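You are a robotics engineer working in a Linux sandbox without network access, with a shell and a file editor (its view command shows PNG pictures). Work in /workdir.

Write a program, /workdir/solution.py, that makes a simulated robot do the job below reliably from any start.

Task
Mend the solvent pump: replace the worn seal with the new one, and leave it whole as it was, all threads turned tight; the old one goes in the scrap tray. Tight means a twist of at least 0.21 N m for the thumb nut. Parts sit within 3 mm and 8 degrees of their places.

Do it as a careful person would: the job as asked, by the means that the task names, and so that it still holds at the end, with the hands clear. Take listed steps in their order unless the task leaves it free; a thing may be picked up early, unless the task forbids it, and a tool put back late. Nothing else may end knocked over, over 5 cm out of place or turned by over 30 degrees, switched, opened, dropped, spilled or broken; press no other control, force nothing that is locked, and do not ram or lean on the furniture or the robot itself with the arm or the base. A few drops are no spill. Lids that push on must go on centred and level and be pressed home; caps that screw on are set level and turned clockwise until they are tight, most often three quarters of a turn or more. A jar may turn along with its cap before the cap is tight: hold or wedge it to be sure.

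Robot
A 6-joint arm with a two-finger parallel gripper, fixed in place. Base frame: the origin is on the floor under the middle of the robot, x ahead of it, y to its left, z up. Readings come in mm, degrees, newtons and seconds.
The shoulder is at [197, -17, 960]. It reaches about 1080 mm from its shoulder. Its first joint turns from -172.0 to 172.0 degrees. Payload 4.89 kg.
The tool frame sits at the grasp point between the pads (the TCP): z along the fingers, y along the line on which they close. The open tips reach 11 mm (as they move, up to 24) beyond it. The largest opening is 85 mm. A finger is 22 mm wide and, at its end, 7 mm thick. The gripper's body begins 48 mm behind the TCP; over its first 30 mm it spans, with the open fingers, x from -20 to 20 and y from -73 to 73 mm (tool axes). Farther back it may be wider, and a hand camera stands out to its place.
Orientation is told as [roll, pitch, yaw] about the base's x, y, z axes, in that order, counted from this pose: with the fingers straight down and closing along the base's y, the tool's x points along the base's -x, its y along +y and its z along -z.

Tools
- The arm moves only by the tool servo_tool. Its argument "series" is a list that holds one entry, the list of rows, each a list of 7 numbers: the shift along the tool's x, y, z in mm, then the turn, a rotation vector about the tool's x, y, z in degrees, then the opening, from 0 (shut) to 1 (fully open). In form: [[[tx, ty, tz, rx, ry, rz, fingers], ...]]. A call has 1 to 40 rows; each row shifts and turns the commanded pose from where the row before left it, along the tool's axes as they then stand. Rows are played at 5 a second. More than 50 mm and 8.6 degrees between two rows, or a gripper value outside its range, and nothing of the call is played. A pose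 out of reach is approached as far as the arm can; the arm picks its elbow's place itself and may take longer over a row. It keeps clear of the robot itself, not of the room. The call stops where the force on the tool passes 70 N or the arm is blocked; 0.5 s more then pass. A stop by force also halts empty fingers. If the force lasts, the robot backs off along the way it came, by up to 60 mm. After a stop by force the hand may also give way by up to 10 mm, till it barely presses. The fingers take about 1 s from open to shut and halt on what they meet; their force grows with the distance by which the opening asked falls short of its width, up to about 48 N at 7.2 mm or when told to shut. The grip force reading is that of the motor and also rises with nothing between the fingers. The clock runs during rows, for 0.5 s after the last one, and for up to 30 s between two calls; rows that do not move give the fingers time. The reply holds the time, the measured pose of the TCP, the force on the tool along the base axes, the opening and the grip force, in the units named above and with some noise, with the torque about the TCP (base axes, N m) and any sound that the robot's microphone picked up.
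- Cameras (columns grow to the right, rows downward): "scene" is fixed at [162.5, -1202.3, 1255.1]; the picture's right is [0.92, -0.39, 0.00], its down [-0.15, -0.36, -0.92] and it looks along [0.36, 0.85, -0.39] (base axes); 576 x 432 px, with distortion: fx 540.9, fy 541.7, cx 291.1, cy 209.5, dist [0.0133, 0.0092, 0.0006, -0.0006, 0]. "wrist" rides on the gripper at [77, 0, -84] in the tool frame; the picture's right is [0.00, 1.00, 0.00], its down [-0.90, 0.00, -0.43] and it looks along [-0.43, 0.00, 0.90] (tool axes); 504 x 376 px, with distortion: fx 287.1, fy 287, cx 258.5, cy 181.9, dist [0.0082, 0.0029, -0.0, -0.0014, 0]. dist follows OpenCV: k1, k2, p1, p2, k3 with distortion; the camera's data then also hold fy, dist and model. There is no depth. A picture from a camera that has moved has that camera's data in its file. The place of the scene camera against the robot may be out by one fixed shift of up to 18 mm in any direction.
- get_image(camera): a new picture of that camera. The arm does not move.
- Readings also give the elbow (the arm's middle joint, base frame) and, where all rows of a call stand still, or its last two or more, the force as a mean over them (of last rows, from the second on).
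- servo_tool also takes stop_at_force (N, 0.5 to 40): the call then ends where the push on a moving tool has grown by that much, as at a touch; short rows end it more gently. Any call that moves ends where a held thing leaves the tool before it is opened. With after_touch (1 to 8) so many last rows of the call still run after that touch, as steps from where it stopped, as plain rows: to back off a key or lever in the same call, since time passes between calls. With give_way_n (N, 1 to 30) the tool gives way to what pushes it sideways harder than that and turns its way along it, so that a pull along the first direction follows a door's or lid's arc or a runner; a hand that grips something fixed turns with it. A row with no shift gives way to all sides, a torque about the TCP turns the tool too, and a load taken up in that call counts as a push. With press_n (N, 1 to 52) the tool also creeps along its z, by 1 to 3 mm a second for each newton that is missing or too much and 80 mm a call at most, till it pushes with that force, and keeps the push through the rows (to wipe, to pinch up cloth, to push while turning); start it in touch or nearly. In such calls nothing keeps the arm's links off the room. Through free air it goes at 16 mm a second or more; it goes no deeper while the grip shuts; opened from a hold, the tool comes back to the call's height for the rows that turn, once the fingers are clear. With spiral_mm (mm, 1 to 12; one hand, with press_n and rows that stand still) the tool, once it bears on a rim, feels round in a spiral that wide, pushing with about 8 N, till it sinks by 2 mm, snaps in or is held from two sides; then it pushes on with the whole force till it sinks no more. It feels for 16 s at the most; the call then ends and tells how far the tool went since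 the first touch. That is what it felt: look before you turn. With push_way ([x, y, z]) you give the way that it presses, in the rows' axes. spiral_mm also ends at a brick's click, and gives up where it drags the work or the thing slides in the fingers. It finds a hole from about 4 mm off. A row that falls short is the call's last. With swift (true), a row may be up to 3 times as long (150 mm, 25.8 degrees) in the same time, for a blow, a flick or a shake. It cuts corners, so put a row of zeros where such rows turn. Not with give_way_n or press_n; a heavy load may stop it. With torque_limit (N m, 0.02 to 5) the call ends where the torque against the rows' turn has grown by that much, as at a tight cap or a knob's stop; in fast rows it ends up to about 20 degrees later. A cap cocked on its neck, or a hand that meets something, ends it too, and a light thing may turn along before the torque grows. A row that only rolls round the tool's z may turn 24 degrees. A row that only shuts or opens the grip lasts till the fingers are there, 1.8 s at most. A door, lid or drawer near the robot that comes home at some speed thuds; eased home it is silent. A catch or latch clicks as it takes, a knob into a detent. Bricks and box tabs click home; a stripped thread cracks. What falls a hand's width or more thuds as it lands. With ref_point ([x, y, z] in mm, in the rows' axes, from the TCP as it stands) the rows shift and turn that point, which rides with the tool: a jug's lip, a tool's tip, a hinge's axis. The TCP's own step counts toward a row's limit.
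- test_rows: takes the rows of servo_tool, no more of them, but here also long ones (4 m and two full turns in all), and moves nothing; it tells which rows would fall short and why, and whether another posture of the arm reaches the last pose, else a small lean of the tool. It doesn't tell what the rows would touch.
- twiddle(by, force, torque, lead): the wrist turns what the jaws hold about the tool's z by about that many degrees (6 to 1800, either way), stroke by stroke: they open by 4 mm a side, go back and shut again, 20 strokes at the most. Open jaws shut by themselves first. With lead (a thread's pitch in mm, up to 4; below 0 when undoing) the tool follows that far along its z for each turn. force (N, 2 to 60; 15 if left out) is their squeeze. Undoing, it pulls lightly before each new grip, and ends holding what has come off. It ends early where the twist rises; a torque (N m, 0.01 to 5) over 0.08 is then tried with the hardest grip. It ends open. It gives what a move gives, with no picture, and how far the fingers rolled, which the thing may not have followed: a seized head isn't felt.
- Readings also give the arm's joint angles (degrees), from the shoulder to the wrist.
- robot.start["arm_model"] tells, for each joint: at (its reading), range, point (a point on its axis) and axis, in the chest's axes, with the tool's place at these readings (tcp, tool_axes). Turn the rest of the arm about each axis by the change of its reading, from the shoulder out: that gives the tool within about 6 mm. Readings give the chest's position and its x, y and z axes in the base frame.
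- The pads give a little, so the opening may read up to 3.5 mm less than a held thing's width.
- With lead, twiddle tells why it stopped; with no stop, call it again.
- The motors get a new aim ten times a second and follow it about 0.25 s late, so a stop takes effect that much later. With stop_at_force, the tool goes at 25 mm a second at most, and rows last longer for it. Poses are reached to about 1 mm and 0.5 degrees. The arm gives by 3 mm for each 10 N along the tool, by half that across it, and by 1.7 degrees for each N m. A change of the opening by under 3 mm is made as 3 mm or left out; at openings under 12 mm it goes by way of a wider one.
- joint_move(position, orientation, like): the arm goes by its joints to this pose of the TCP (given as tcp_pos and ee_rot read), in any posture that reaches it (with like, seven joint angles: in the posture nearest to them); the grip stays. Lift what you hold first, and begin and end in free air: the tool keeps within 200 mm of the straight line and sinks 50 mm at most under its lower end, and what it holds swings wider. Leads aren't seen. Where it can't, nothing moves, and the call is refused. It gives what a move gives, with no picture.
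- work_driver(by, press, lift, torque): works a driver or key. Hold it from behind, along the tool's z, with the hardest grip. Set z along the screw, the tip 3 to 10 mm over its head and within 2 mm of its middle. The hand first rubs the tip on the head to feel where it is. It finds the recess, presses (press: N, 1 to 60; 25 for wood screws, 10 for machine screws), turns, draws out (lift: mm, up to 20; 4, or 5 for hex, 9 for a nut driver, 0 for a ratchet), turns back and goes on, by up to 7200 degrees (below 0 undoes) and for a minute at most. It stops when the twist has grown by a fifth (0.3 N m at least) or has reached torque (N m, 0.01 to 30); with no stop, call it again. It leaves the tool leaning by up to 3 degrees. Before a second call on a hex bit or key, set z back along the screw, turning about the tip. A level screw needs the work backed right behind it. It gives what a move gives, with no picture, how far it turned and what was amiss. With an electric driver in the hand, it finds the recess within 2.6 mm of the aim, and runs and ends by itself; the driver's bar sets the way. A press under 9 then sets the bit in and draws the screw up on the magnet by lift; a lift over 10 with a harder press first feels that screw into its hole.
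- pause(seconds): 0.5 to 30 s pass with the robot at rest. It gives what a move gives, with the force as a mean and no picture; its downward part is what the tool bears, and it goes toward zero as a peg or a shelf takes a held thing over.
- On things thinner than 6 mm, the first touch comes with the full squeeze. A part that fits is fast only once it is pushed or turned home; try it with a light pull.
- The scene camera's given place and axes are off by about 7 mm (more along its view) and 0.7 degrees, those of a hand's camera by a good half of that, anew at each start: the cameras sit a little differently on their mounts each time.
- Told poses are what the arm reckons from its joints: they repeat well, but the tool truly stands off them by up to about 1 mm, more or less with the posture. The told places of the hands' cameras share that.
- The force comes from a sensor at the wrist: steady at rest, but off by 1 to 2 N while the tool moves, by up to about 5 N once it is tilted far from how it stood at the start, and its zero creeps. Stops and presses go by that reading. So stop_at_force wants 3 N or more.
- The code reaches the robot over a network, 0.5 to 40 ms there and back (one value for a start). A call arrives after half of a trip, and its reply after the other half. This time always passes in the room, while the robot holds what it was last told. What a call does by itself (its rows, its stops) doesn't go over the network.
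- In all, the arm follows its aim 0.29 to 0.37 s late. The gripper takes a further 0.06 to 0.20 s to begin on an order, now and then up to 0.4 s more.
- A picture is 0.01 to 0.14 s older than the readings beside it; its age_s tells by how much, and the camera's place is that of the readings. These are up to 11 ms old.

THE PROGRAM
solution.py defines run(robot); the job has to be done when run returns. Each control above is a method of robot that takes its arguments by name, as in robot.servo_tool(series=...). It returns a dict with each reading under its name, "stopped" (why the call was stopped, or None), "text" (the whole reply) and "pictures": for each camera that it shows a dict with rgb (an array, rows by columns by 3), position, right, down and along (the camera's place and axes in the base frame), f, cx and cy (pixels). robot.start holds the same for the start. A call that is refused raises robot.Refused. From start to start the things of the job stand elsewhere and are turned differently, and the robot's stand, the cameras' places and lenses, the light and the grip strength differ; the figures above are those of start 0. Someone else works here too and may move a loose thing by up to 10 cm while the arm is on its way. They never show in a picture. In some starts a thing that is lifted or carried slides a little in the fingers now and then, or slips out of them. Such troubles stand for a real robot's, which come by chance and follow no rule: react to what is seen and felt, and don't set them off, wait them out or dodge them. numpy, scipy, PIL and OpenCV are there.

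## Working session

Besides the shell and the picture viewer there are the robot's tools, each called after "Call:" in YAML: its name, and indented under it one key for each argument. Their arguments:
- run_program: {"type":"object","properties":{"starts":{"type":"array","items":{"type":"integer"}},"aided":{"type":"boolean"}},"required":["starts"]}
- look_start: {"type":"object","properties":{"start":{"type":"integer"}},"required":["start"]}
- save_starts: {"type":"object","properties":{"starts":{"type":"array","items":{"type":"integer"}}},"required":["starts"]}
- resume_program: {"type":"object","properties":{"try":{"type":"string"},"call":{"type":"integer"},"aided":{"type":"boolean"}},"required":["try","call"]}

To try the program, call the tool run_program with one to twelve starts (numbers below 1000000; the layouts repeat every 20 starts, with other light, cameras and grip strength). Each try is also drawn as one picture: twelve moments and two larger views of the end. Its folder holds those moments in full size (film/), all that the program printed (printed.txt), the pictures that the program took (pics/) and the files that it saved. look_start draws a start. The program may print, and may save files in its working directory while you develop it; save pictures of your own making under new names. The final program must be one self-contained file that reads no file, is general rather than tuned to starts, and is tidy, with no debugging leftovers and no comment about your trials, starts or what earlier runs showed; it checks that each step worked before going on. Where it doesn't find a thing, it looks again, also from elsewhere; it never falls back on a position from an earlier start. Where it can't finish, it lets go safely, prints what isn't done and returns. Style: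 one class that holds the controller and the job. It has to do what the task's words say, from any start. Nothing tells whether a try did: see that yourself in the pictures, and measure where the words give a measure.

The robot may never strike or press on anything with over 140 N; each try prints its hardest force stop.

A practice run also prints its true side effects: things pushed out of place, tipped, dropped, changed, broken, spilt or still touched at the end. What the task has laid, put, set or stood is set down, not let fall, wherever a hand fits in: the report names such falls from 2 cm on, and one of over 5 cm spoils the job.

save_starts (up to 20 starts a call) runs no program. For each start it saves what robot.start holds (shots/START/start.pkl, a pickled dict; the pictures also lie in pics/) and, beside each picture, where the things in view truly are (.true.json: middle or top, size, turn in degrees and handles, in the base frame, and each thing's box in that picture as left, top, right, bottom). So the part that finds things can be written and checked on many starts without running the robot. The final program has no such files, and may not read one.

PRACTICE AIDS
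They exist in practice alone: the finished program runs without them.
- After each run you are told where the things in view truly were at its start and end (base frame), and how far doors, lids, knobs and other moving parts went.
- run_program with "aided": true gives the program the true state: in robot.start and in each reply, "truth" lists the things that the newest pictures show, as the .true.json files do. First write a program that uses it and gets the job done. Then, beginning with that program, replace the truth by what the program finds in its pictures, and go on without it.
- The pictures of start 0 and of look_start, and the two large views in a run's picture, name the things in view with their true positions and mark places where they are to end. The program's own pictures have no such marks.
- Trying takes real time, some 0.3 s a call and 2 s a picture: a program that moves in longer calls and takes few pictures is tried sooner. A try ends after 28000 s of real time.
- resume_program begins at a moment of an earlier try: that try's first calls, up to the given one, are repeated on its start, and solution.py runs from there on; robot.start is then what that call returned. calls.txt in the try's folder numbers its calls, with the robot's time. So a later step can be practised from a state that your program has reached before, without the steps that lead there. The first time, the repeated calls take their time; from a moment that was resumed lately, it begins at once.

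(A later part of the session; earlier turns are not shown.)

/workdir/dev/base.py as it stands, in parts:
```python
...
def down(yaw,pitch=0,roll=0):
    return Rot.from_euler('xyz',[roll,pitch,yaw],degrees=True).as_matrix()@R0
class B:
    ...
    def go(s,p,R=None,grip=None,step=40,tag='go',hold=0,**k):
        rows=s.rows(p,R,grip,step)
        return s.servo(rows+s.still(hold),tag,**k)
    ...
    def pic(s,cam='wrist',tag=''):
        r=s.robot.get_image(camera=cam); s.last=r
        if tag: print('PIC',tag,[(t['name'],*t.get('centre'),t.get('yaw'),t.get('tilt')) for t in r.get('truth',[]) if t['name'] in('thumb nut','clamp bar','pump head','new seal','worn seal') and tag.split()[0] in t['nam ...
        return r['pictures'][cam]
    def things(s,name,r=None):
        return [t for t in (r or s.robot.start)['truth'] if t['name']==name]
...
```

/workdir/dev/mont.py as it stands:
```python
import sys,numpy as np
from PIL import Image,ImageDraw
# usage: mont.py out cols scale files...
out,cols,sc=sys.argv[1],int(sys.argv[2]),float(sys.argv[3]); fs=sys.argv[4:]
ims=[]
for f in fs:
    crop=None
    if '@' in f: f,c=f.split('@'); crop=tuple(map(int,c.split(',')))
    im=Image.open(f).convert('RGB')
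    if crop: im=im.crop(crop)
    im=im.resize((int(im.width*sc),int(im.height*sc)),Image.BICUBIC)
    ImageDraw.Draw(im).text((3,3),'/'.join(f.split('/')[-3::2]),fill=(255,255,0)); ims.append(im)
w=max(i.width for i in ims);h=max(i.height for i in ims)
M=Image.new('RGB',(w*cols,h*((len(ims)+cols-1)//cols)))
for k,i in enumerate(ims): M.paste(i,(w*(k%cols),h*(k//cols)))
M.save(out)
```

```bash
cd /workdir; cat runs/008*/printed.txt | grep -v '^go' | grep -v '^up' | grep -v '^$' | sed 's/stopped in row/SR/; s/the force on the tool changed by as much.*//; s/ e \[[^]]*\]//; s/ gf .*  / /' | cut -c1-200 | head -120
```

```text
jaws t 200.0 p [515.1, -400.2, 825.3] rot [0.2, 0.0, -90.1] F [-0.8, 0.5, -0.1] T [-0.08, -0.11, 0.0] gap 22.6 
touch t 208.7 p [623.8, -678.9, 768.1] rot [-0.1, -0.3, -11.1] F [-0.2, 0.1, 0.9] T [0.0, -0.03, 0.0] gap 22.6 gf 17.9 SR 8: 
jaws t 209.7 p [623.8, -678.8, 768.1] rot [-0.1, -0.3, -11.1] F [-0.1, 0.0, 0.4] T [0.02, -0.02, 0.01] gap 36.3 
jaws t 218.5 p [491.7, -202.4, 765.2] rot [-0.1, -0.2, 0.0] F [-0.7, 0.3, -0.2] T [-0.04, -0.09, 0.0] gap 23.8 
above new 0.8 t 225.1 p [515.3, -399.6, 861.5] rot [0.0, -0.2, -89.8] F [-0.2, -0.1, -0.2] T [0.0, -0.03, 0.0] gap 23.8 
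down t 228.1 p [515.2, -399.7, 840.5] rot [0.0, -0.2, -89.8] F [0.4, 0.2, -0.3] T [-0.03, 0.07, 0.01] gap 23.8 
PIC new [('new seal', 515.0, -400.0, 843.0, 116.0, 0)]
above new 1.5 t 230.7 p [516.5, -399.3, 862.1] rot [0.0, -0.2, -89.8] F [-0.4, 0.2, -0.7] T [-0.03, -0.05, -0.01] gap 23.8 
down t 233.0 p [515.9, -399.7, 851.0] rot [0.0, -0.2, -89.8] F [-0.7, -0.1, -0.1] T [-0.04, 0.0, 0.01] gap 23.8 gf 18.2 SR 9: 
spiral t 245.1 p [514.7, -401.6, 824.1] rot [0.0, 0.3, -89.9] F [0.4, 1.2, 1.4] T [-0.05, 0.02, 0.01] gap 22.6 {'the tool went since the first touch': [-0.8, -1.5, -1.1]}
 1.0]]
SR 3: it sank and bears again, or is held from two sides; the commanded pose is now the measured one
PIC new [('new seal', 515.0, -401.0, 844.0, 124.0, 0)]
above new 2.5 t 248.2 p [517.6, -400.7, 861.6] rot [0.0, 0.3, -89.9] F [-0.5, -0.1, -1.1] T [0.0, -0.06, -0.02] gap 22.6 
down t 250.3 p [517.6, -400.9, 851.4] rot [0.0, 0.3, -89.9] F [-0.4, 0.3, 0.2] T [-0.06, -0.01, -0.02] gap 22.6 gf 18.4 SR 8: 
spiral t 254.6 p [515.0, -400.6, 824.0] rot [-0.1, 0.1, -90.0] F [-0.3, 0.0, 0.6] T [-0.02, 0.02, -0.01] gap 22.6 {'the tool went since the first touch': [-1.9, 0.4, -26.7]}
 topped in row 3: it sank and bears again, or is held from two sides; the commanded pose is now the measured one
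PIC new [('new seal', 515.0, -400.0, 844.0, 124.0, 0)]
above t 257.6 p [515.5, -400.9, 862.2] rot [-0.1, 0.1, -90.0] F [-0.6, 0.6, -0.7] T [-0.09, -0.06, -0.02] gap 22.6 
down t 259.6 p [515.5, -400.8, 848.6] rot [-0.1, 0.1, -90.0] F [-0.4, 0.0, -0.5] T [-0.04, 0.02, 0.0] gap 22.6 gf 18.2 SR 7: 
spiral t 266.3 p [514.5, -400.5, 824.2] rot [0.5, -0.3, -89.3] F [0.5, -0.4, 0.6] T [-0.04, -0.04, 0.01] gap 22.6 {'the tool went since the first touch': [-0.5, 0.0, 0.2]}
down t 267.1 p [514.6, -400.4, 824.1] rot [0.3, -0.4, -89.3] F [-1.2, -1.5, 4.3] T [-0.02, 0.08, 0.02] gap 22.6 
PIC new [('new seal', 515.0, -400.0, 806.0, 125.0, 1)]
jaws t 268.7 p [514.6, -400.4, 824.1] rot [0.4, -0.2, -89.3] F [-0.6, 0.5, -0.4] T [-0.08, -0.07, 0.0] gap 38.2 
PIC new [('new seal', 515.0, -400.0, 806.0, 125.0, 0)]
jaws t 276.5 p [440.0, -289.6, 779.9] rot [0.2, -0.1, 0.0] F [0.5, -0.1, 0.3] T [-0.02, 0.04, -0.02] gap 44.1 
lift t 278.7 p [439.8, -289.6, 924.5] rot [0.2, -0.1, -0.1] F [-0.8, -0.1, -4.7] T [0.02, -0.09, -0.01] gap 44.1 
PIC head [('pump head', 440.0, -290.0, 916.0, -3.0, 0)]
above head 0.8 t 283.0 p [515.7, -399.9, 877.2] rot [0.1, 0.1, -86.9] F [-0.3, 0.2, -4.2] T [-0.03, -0.04, 0.01] gap 44.1 
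down t 287.2 p [515.1, -399.9, 843.2] rot [0.1, 0.1, -86.9] F [-0.6, 0.4, -4.5] T [-0.05, -0.07, 0.01] gap 44.1 
PIC head [('pump head', 515.0, -401.0, 869.0, -90.0, 0)]
above head 1.5 t 290.2 p [516.1, -400.0, 877.4] rot [0.1, 0.1, -86.9] F [-0.2, -0.6, -4.9] T [0.1, -0.01, 0.0] gap 44.1 
down t 293.8 p [516.2, -400.4, 853.3] rot [0.1, 0.1, -86.9] F [-0.9, 0.6, -3.7] T [0.0, 0.04, -0.02] gap 44.1 gf 47.0 SR 15: 
spiral t 299.9 p [513.9, -399.5, 839.8] rot [0.2, -0.2, -86.9] F [0.3, -0.1, -2.6] T [-0.02, 0.0, -0.01] gap 44.1 {'the tool went since the first touch': [-1.5, 0.5, 0.0]}
 topped in row 3: it sank and bears again, or is held from two sides; the commanded pose is now the measured one
PIC head [('pump head', 514.0, -400.0, 869.0, -90.0, 0)]
above head 2.5 t 302.9 p [517.2, -399.5, 878.1] rot [0.3, -0.3, -86.9] F [-0.4, 0.4, -4.5] T [-0.08, -0.06, -0.01] gap 44.1 
down t 306.5 p [517.0, -399.9, 854.0] rot [0.2, -0.2, -86.9] F [-1.6, 0.2, -2.8] T [0.05, 0.02, -0.02] gap 44.1 gf 46.9 SR 15: 
spiral t 309.9 p [515.4, -399.3, 839.8] rot [0.2, -0.3, -86.9] F [-0.4, 0.6, -2.7] T [-0.16, -0.04, 0.01] gap 44.1 {'the tool went since the first touch': [-0.9, 0.6, -13.4]}
 topped in row 3: it sank and bears again, or is held from two sides; the commanded pose is now the measured one
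PIC head [('pump head', 516.0, -400.0, 869.0, -90.0, 0)]
above t 312.9 p [515.6, -399.2, 878.0] rot [0.1, -0.2, -86.9] F [-0.8, 0.5, -4.4] T [-0.07, -0.1, -0.01] gap 44.1 
down t 316.4 p [515.2, -400.3, 839.9] rot [0.1, -0.2, -86.9] F [-0.2, 0.0, -2.6] T [-0.02, -0.05, 0.0] gap 44.1 gf 46.9 SR 14: 
PIC head [('pump head', 515.0, -401.0, 831.0, -90.0, 0)]
jaws t 317.7 p [515.2, -400.3, 839.9] rot [0.1, -0.2, -86.9] F [-0.5, 0.2, 0.1] T [-0.02, -0.08, -0.01] gap 58.5 
PIC head [('pump head', 515.0, -401.0, 831.0, -90.0, 0)]
jaws t 324.2 p [519.8, -570.3, 765.8] rot [0.0, 0.1, -89.8] F [-0.4, 0.4, 1.2] T [0.1, 0.01, 0.0] gap 28.1 
above bar 0.8 t 328.5 p [515.4, -400.2, 904.2] rot [0.0, -0.1, -89.8] F [-0.6, 0.4, -0.8] T [-0.06, -0.08, 0.0] gap 28.1 
down t 332.4 p [515.6, -399.7, 873.9] rot [0.0, 0.0, -89.8] F [-0.2, -0.5, -0.4] T [0.09, -0.03, -0.01] gap 28.1 gf 47.1 SR 17: 
spiral t 337.7 p [514.3, -400.0, 865.8] rot [0.4, -0.3, -90.2] F [-0.6, -0.3, -0.2] T [0.05, -0.06, -0.02] gap 28.1 {'the tool went since the first touch': [-1.3, -0.2, -8.2]}
 topped in row 3: it sank and bears again, or is held from two sides; the commanded pose is now the measured one
PIC bar [('clamp bar', 515.0, -400.0, 884.0, -90.0, 0)]
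above bar 1.5 t 340.7 p [516.5, -399.1, 903.3] rot [0.4, -0.3, -90.2] F [-0.1, -0.2, -1.2] T [0.02, 0.0, -0.03] gap 28.1 
down t 342.2 p [516.6, -399.5, 898.0] rot [0.4, -0.3, -90.2] F [-0.7, 0.0, 0.4] T [0.0, -0.07, -0.02] gap 28.1 gf 47.5 SR 5: 
spiral t 348.2 p [515.5, -398.9, 869.9] rot [-0.1, -3.2, -89.8] F [0.2, 0.4, -0.6] T [0.02, 0.03, 0.0] gap 28.1 {'the tool went since the first touch': [-1.1, 0.7, -28.1]}
 1.0]]
SR 3: it sank and bears again, or is held from two sides; the commanded pose is now the measured one
PIC bar [('clamp bar', 515.0, -400.0, 884.0, -90.0, 5)]
above bar 2.5 t 351.2 p [518.0, -400.1, 903.5] rot [-0.1, -3.3, -89.8] F [-0.5, 0.2, -1.3] T [-0.05, -0.05, -0.01] gap 28.1 
down t 352.3 p [518.1, -399.7, 901.6] rot [-0.1, -3.2, -89.8] F [0.3, -0.2, 0.0] T [0.04, 0.05, -0.01] gap 28.1 gf 47.5 SR 3: 
spiral t 360.4 p [515.1, -400.2, 873.0] rot [-0.7, -1.2, -89.3] F [-0.7, 0.2, -1.5] T [0.0, -0.08, -0.02] gap 28.1 {'the tool went since the first touch': [-2.9, -0.3, -28.2]}
 topped in row 3: it sank and bears again, or is held from two sides; the commanded pose is now the measured one
PIC bar [('clamp bar', 515.0, -401.0, 885.0, -89.0, 1)]
above t 363.2 p [514.6, -400.3, 904.2] rot [-0.7, -1.2, -89.3] F [-0.1, -0.2, -1.2] T [0.01, 0.01, -0.01] gap 28.1 
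down t 366.2 p [515.0, -400.1, 873.1] rot [-0.7, -1.2, -89.3] F [-0.1, 0.5, -1.0] T [-0.07, -0.02, -0.01] gap 28.1 gf 47.3 SR 12: 
spiral t 372.6 p [515.0, -399.1, 865.1] rot [-0.2, -0.6, -89.3] F [-0.6, -0.5, 0.0] T [0.06, -0.09, -0.01] gap 28.1 {'the tool went since the first touch': [0.0, 0.9, -7.5]}
down t 373.7 p [515.0, -399.1, 865.1] rot [-0.2, -0.6, -89.3] F [-1.1, 0.4, 0.5] T [-0.11, -0.09, -0.02] gap 28.1 gf 46.8 SR 2: 
PIC bar [('clamp bar', 515.0, -400.0, 846.0, -89.0, 0)]
jaws t 374.9 p [515.0, -399.1, 865.1] rot [-0.2, -0.6, -89.3] F [-0.4, 0.3, -0.3] T [-0.07, -0.05, 0.0] gap 40.6 
PIC bar [('clamp bar', 515.0, -400.0, 846.0, -89.0, 0)]
jaws t 382.4 p [439.7, -601.0, 765.4] rot [0.0, 0.0, -0.1] F [0.1, 0.2, -0.4] T [-0.05, 0.04, 0.0] gap 27.3 
above nut 0.6 t 386.6 p [515.1, -447.4, 904.2] rot [0.0, 0.0, -0.1] F [-0.2, 0.4, -0.2] T [-0.07, -0.02, 0.02] gap 27.3 
down t 388.5 p [515.4, -447.3, 895.8] rot [0.0, 0.0, -0.1] F [-1.3, 0.3, -1.1] T [-0.07, -0.18, -0.01] gap 27.3 gf 27.4 SR 7: 
spiral t 394.5 p [514.6, -446.9, 882.9] rot [-0.4, -0.6, -0.7] F [0.5, -0.7, -0.1] T [-0.03, 0.01, -0.01] gap 27.3 {'the tool went since the first touch': [-0.3, 0.2, -0.3]}
 topped in row 3: it sank and bears again, or is held from two sides; the commanded pose is now the measured one
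PIC nut [('thumb nut', 516.0, -446.0, 886.0, -47.0, 0), ('thumb nut', 440.0, -539.0, 747.0, -44.0, 0)]
above nut 1.2 t 397.2 p [516.0, -447.0, 903.9] rot [-0.3, -0.6, -0.7] F [-0.4, 0.5, -0.8] T [-0.06, -0.05, -0.01] gap 27.3 
down t 399.0 p [515.9, -447.0, 896.3] rot [-0.3, -0.6, -0.7] F [-0.3, 0.5, -0.3] T [-0.05, 0.02, -0.02] gap 27.3 gf 27.5 SR 7: 
spiral t 405.4 p [514.5, -447.0, 883.0] rot [-0.5, -1.1, -0.6] F [0.5, -0.5, 0.5] T [-0.06, 0.05, -0.03] gap 27.3 {'the tool went since the first touch': [-0.2, 0.1, -0.2]}
 topped in row 3: it sank and bears again, or is held from two sides; the commanded pose is now the measured one
PIC nut [('thumb nut', 515.0, -447.0, 887.0, -47.0, 0), ('thumb nut', 440.0, -539.0, 747.0, -44.0, 0)]
above nut 2.2 t 408.0 p [517.1, -447.0, 904.1] rot [-0.5, -1.1, -0.6] F [-0.6, 0.5, -0.6] T [-0.11, -0.07, -0.01] gap 27.3 
down t 409.8 p [516.7, -447.0, 897.0] rot [-0.5, -1.1, -0.6] F [-0.7, 0.3, -0.6] T [-0.02, -0.03, 0.01] gap 27.3 gf 27.4 SR 6: 
spiral t 414.3 p [514.9, -447.0, 883.1] rot [-0.3, -0.5, -0.7] F [-0.6, -0.2, 0.6] T [-0.02, -0.03, 0.0] gap 27.3 {'the tool went since the first touch': [-1.9, 0.0, -13.7]}
 topped in row 3: it sank and bears again, or is held from two sides; the commanded pose is now the measured one
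PIC nut [('thumb nut', 515.0, -447.0, 886.0, -47.0, 0), ('thumb nut', 440.0, -539.0, 747.0, -44.0, 0)]
back t 417.3 p [515.1, -447.2, 904.1] rot [-0.6, 0.5, 111.2] F [-0.3, 0.1, -0.6] T [-0.02, -0.03, -0.02] gap 27.3 
above t 418.5 p [515.1, -447.2, 904.2] rot [-0.6, 0.5, 111.1] F [-0.5, 0.4, -0.7] T [-0.07, -0.06, -0.02] gap 27.3 
down t 420.8 p [514.6, -446.8, 883.2] rot [-0.5, 0.5, 111.1] F [-0.4, -0.5, 0.0] T [0.01, -0.03, -0.02] gap 27.3 gf 27.3 SR 8: 
PIC nut [('thumb nut', 515.0, -447.0, 866.0, 65.0, 0), ('thumb nut', 440.0, -539.0, 747.0, -44.0, 0)]
stroke t 424.6 p [514.8, -446.9, 882.4] rot [0.1, 0.5, 141.0] F [-3.1, 2.6, 0.0] T [-0.09, 0.12, 0.02] gap 26.9 
back t 429.1 p [515.5, -447.2, 881.6] rot [-0.3, 0.7, 111.5] F [-0.5, 0.3, -0.4] T [-0.06, -0.06, -0.03] gap 37.8 
PIC nut [('thumb nut', 515.0, -447.0, 865.0, 96.0, 0), ('thumb nut', 440.0, -539.0, 747.0, -44.0, 0)]
jaws t 431.9 p [514.9, -447.6, 882.5] rot [-0.3, 0.5, 111.3] F [-0.8, 0.5, -0.3] T [-0.04, -0.05, -0.01] gap 26.9 
stroke t 435.5 p [515.1, -447.4, 881.6] rot [0.1, 0.5, 141.0] F [-1.1, 1.0, -0.3] T [-0.16, -0.07, 0.02] gap 26.9 
back t 439.7 p [515.6, -447.2, 881.4] rot [-0.5, 0.6, 111.5] F [-0.3, 0.6, 0.0] T [-0.08, -0.03, 0.0] gap 37.8 
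PIC nut [('thumb nut', 515.0, -447.0, 864.0, 126.0, 0), ('thumb nut', 440.0, -539.0, 747.0, -44.0, 0)]
jaws t 441.9 p [514.9, -447.6, 881.5] rot [-0.3, 0.6, 111.3] F [-0.2, -0.4, 0.4] T [0.0, 0.07, -0.01] gap 26.9 
stroke t 445.5 p [514.9, -447.2, 880.6] rot [0.1, 0.7, 141.2] F [-0.3, -0.4, 2.9] T [0.0, 0.01, 0.01] gap 26.9 
back t 449.8 p [515.1, -447.2, 879.8] rot [-0.3, 0.6, 111.2] F [-0.3, 0.6, -0.5] T [-0.09, -0.02, -0.02] gap 37.8 
PIC nut [('thumb nut', 515.0, -447.0, 863.0, 156.0, 0), ('thumb nut', 440.0, -539.0, 747.0, -44.0, 0)]
jaws t 452.8 p [515.1, -447.2, 880.6] rot [-0.1, 0.5, 111.2] F [-3.7, 1.8, 0.0] T [-0.05, -0.04, -0.04] gap 26.9 
stroke t 456.8 p [514.8, -447.1, 879.7] rot [0.1, 0.4, 141.2] F [-3.6, 2.4, -0.4] T [-0.03, 0.07, 0.01] gap 26.9 
back t 461.2 p [515.3, -447.3, 879.8] rot [-0.4, 0.3, 111.4] F [-0.5, -0.4, -0.4] T [0.05, -0.07, -0.02] gap 37.8 
PIC nut [('thumb nut', 515.0, -447.0, 862.0, -174.0, 0), ('thumb nut', 440.0, -539.0, 747.0, -44.0, 0)]
jaws t 464.1 p [514.7, -447.5, 879.8] rot [-0.4, 0.3, 111.1] F [-0.3, -0.2, -0.3] T [-0.01, -0.02, -0.05] gap 26.9 
stroke t 467.7 p [515.2, -447.3, 878.6] rot [0.1, 0.7, 141.2] F [-1.2, 0.0, 2.6] T [0.09, -0.11, 0.01] gap 26.9 
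back t 471.9 p [515.7, -447.1, 878.1] rot [-0.4, 0.6, 111.4] F [0.2, 0.0, -0.3] T [-0.01, 0.03, -0.02] gap 37.8 
PIC nut [('thumb nut', 515.0, -447.0, 861.0, -144.0, 0), ('thumb nut', 440.0, -539.0, 747.0, -44.0, 0)]
jaws t 474.1 p [514.9, -447.4, 879.1] rot [-0.2, 0.6, 111.3] F [-0.2, 0.4, -1.0] T [-0.12, 0.02, 0.01] gap 26.9 
stroke t 477.8 p [514.8, -447.2, 878.0] rot [0.1, 0.7, 141.0] F [-0.5, -0.1, 2.9] T [0.01, 0.01, 0.02] gap 26.9 
back t 481.8 p [515.4, -447.1, 877.0] rot [-0.2, 0.6, 111.6] F [-0.4, 0.6, -0.4] T [-0.09, -0.03, -0.02] gap 37.8 
PIC nut [('thumb nut', 515.0, -447.0, 860.0, -114.0, 0), ('thumb nut', 440.0, -539.0, 747.0, -44.0, 0)]
jaws t 484.0 p [514.7, -447.2, 878.4] rot [-0.2, 0.5, 111.3] F [-4.0, 1.1, 0.0] T [-0.04, -0.07, -0.04] gap 26.9 
stroke t 486.7 p [514.7, -446.5, 877.2] rot [0.2, -0.3, -86.8] F [-0.5, -0.1, -0.1] T [0.02, 0.01, -0.24] gap 27.3 
tight t 487.7 p [514.8, -446.6, 877.2] rot [0.2, -0.4, -88.4] F [-0.5, 1.2, 0.2] T [-0.16, -0.03, 0.17] gap 26.9 
tight t 488.7 p [514.8, -446.5, 877.2] rot [0.2, -0.4, -90.1] F [0.2, 0.8, 0.1] T [-0.05, 0.08, 0.17] gap 27.3 
tight t 489.7 p [514.8, -446.5, 877.2] rot [0.1, -0.4, -92.5] F [-0.1, 0.7, 0.3] T [-0.04, 0.02, 0.23] gap 27.3 
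tight t 490.7 p [514.8, -446.4, 877.2] rot [0.1, -0.4, -94.2] F [-0.6, 1.0, 0.3] T [-0.06, -0.03, 0.22] gap 27.3 
tight t 491.7 p [514.9, -446.4, 877.2] rot [0.1, -0.4, -96.1] F [-0.8, 0.1, -0.7] T [-0.04, -0.14, 0.32] gap 27.3 
```

```bash
cd /workdir
cat > dev/e7.py <<'E'
import json
def run(robot):
    b=B(robot)
    h=b.things('pump head')[0]; P=np.array(h['centre'][:2]); th=h['yaw']+90
    c,s=np.cos(np.radians(th)),np.sin(np.radians(th)); M=np.array([[c,-s],[s,c]])
    seen={}
    for (u,v,z,dy,pt) in [(-40,0,1090,0,0),(30,170,1070,0,-5),(30,-170,1050,0,-5),(0,0,930,0,0),(0,0,930,80,0),(0,0,930,-90,0),(0,0,930,-130 if th==0 else 170,0)]:
        R=down(th+dy,pt)
        if dy==170: b.go([*P,930],down(th+40))
        if dy==-90: b.go([*P,930],down(th))
        b.go([*(P+M@[u,v]),z],R,hold=1); b.pic()
        for t in b.last['truth']: seen[t['name']+str(t.get('centre',''))]=t
    json.dump(list(seen.values()),open('truth.json','w'))
    open('printed_end','w')
E
cat dev/base.py dev/e7.py > solution.py
```

```text
(no output)
```

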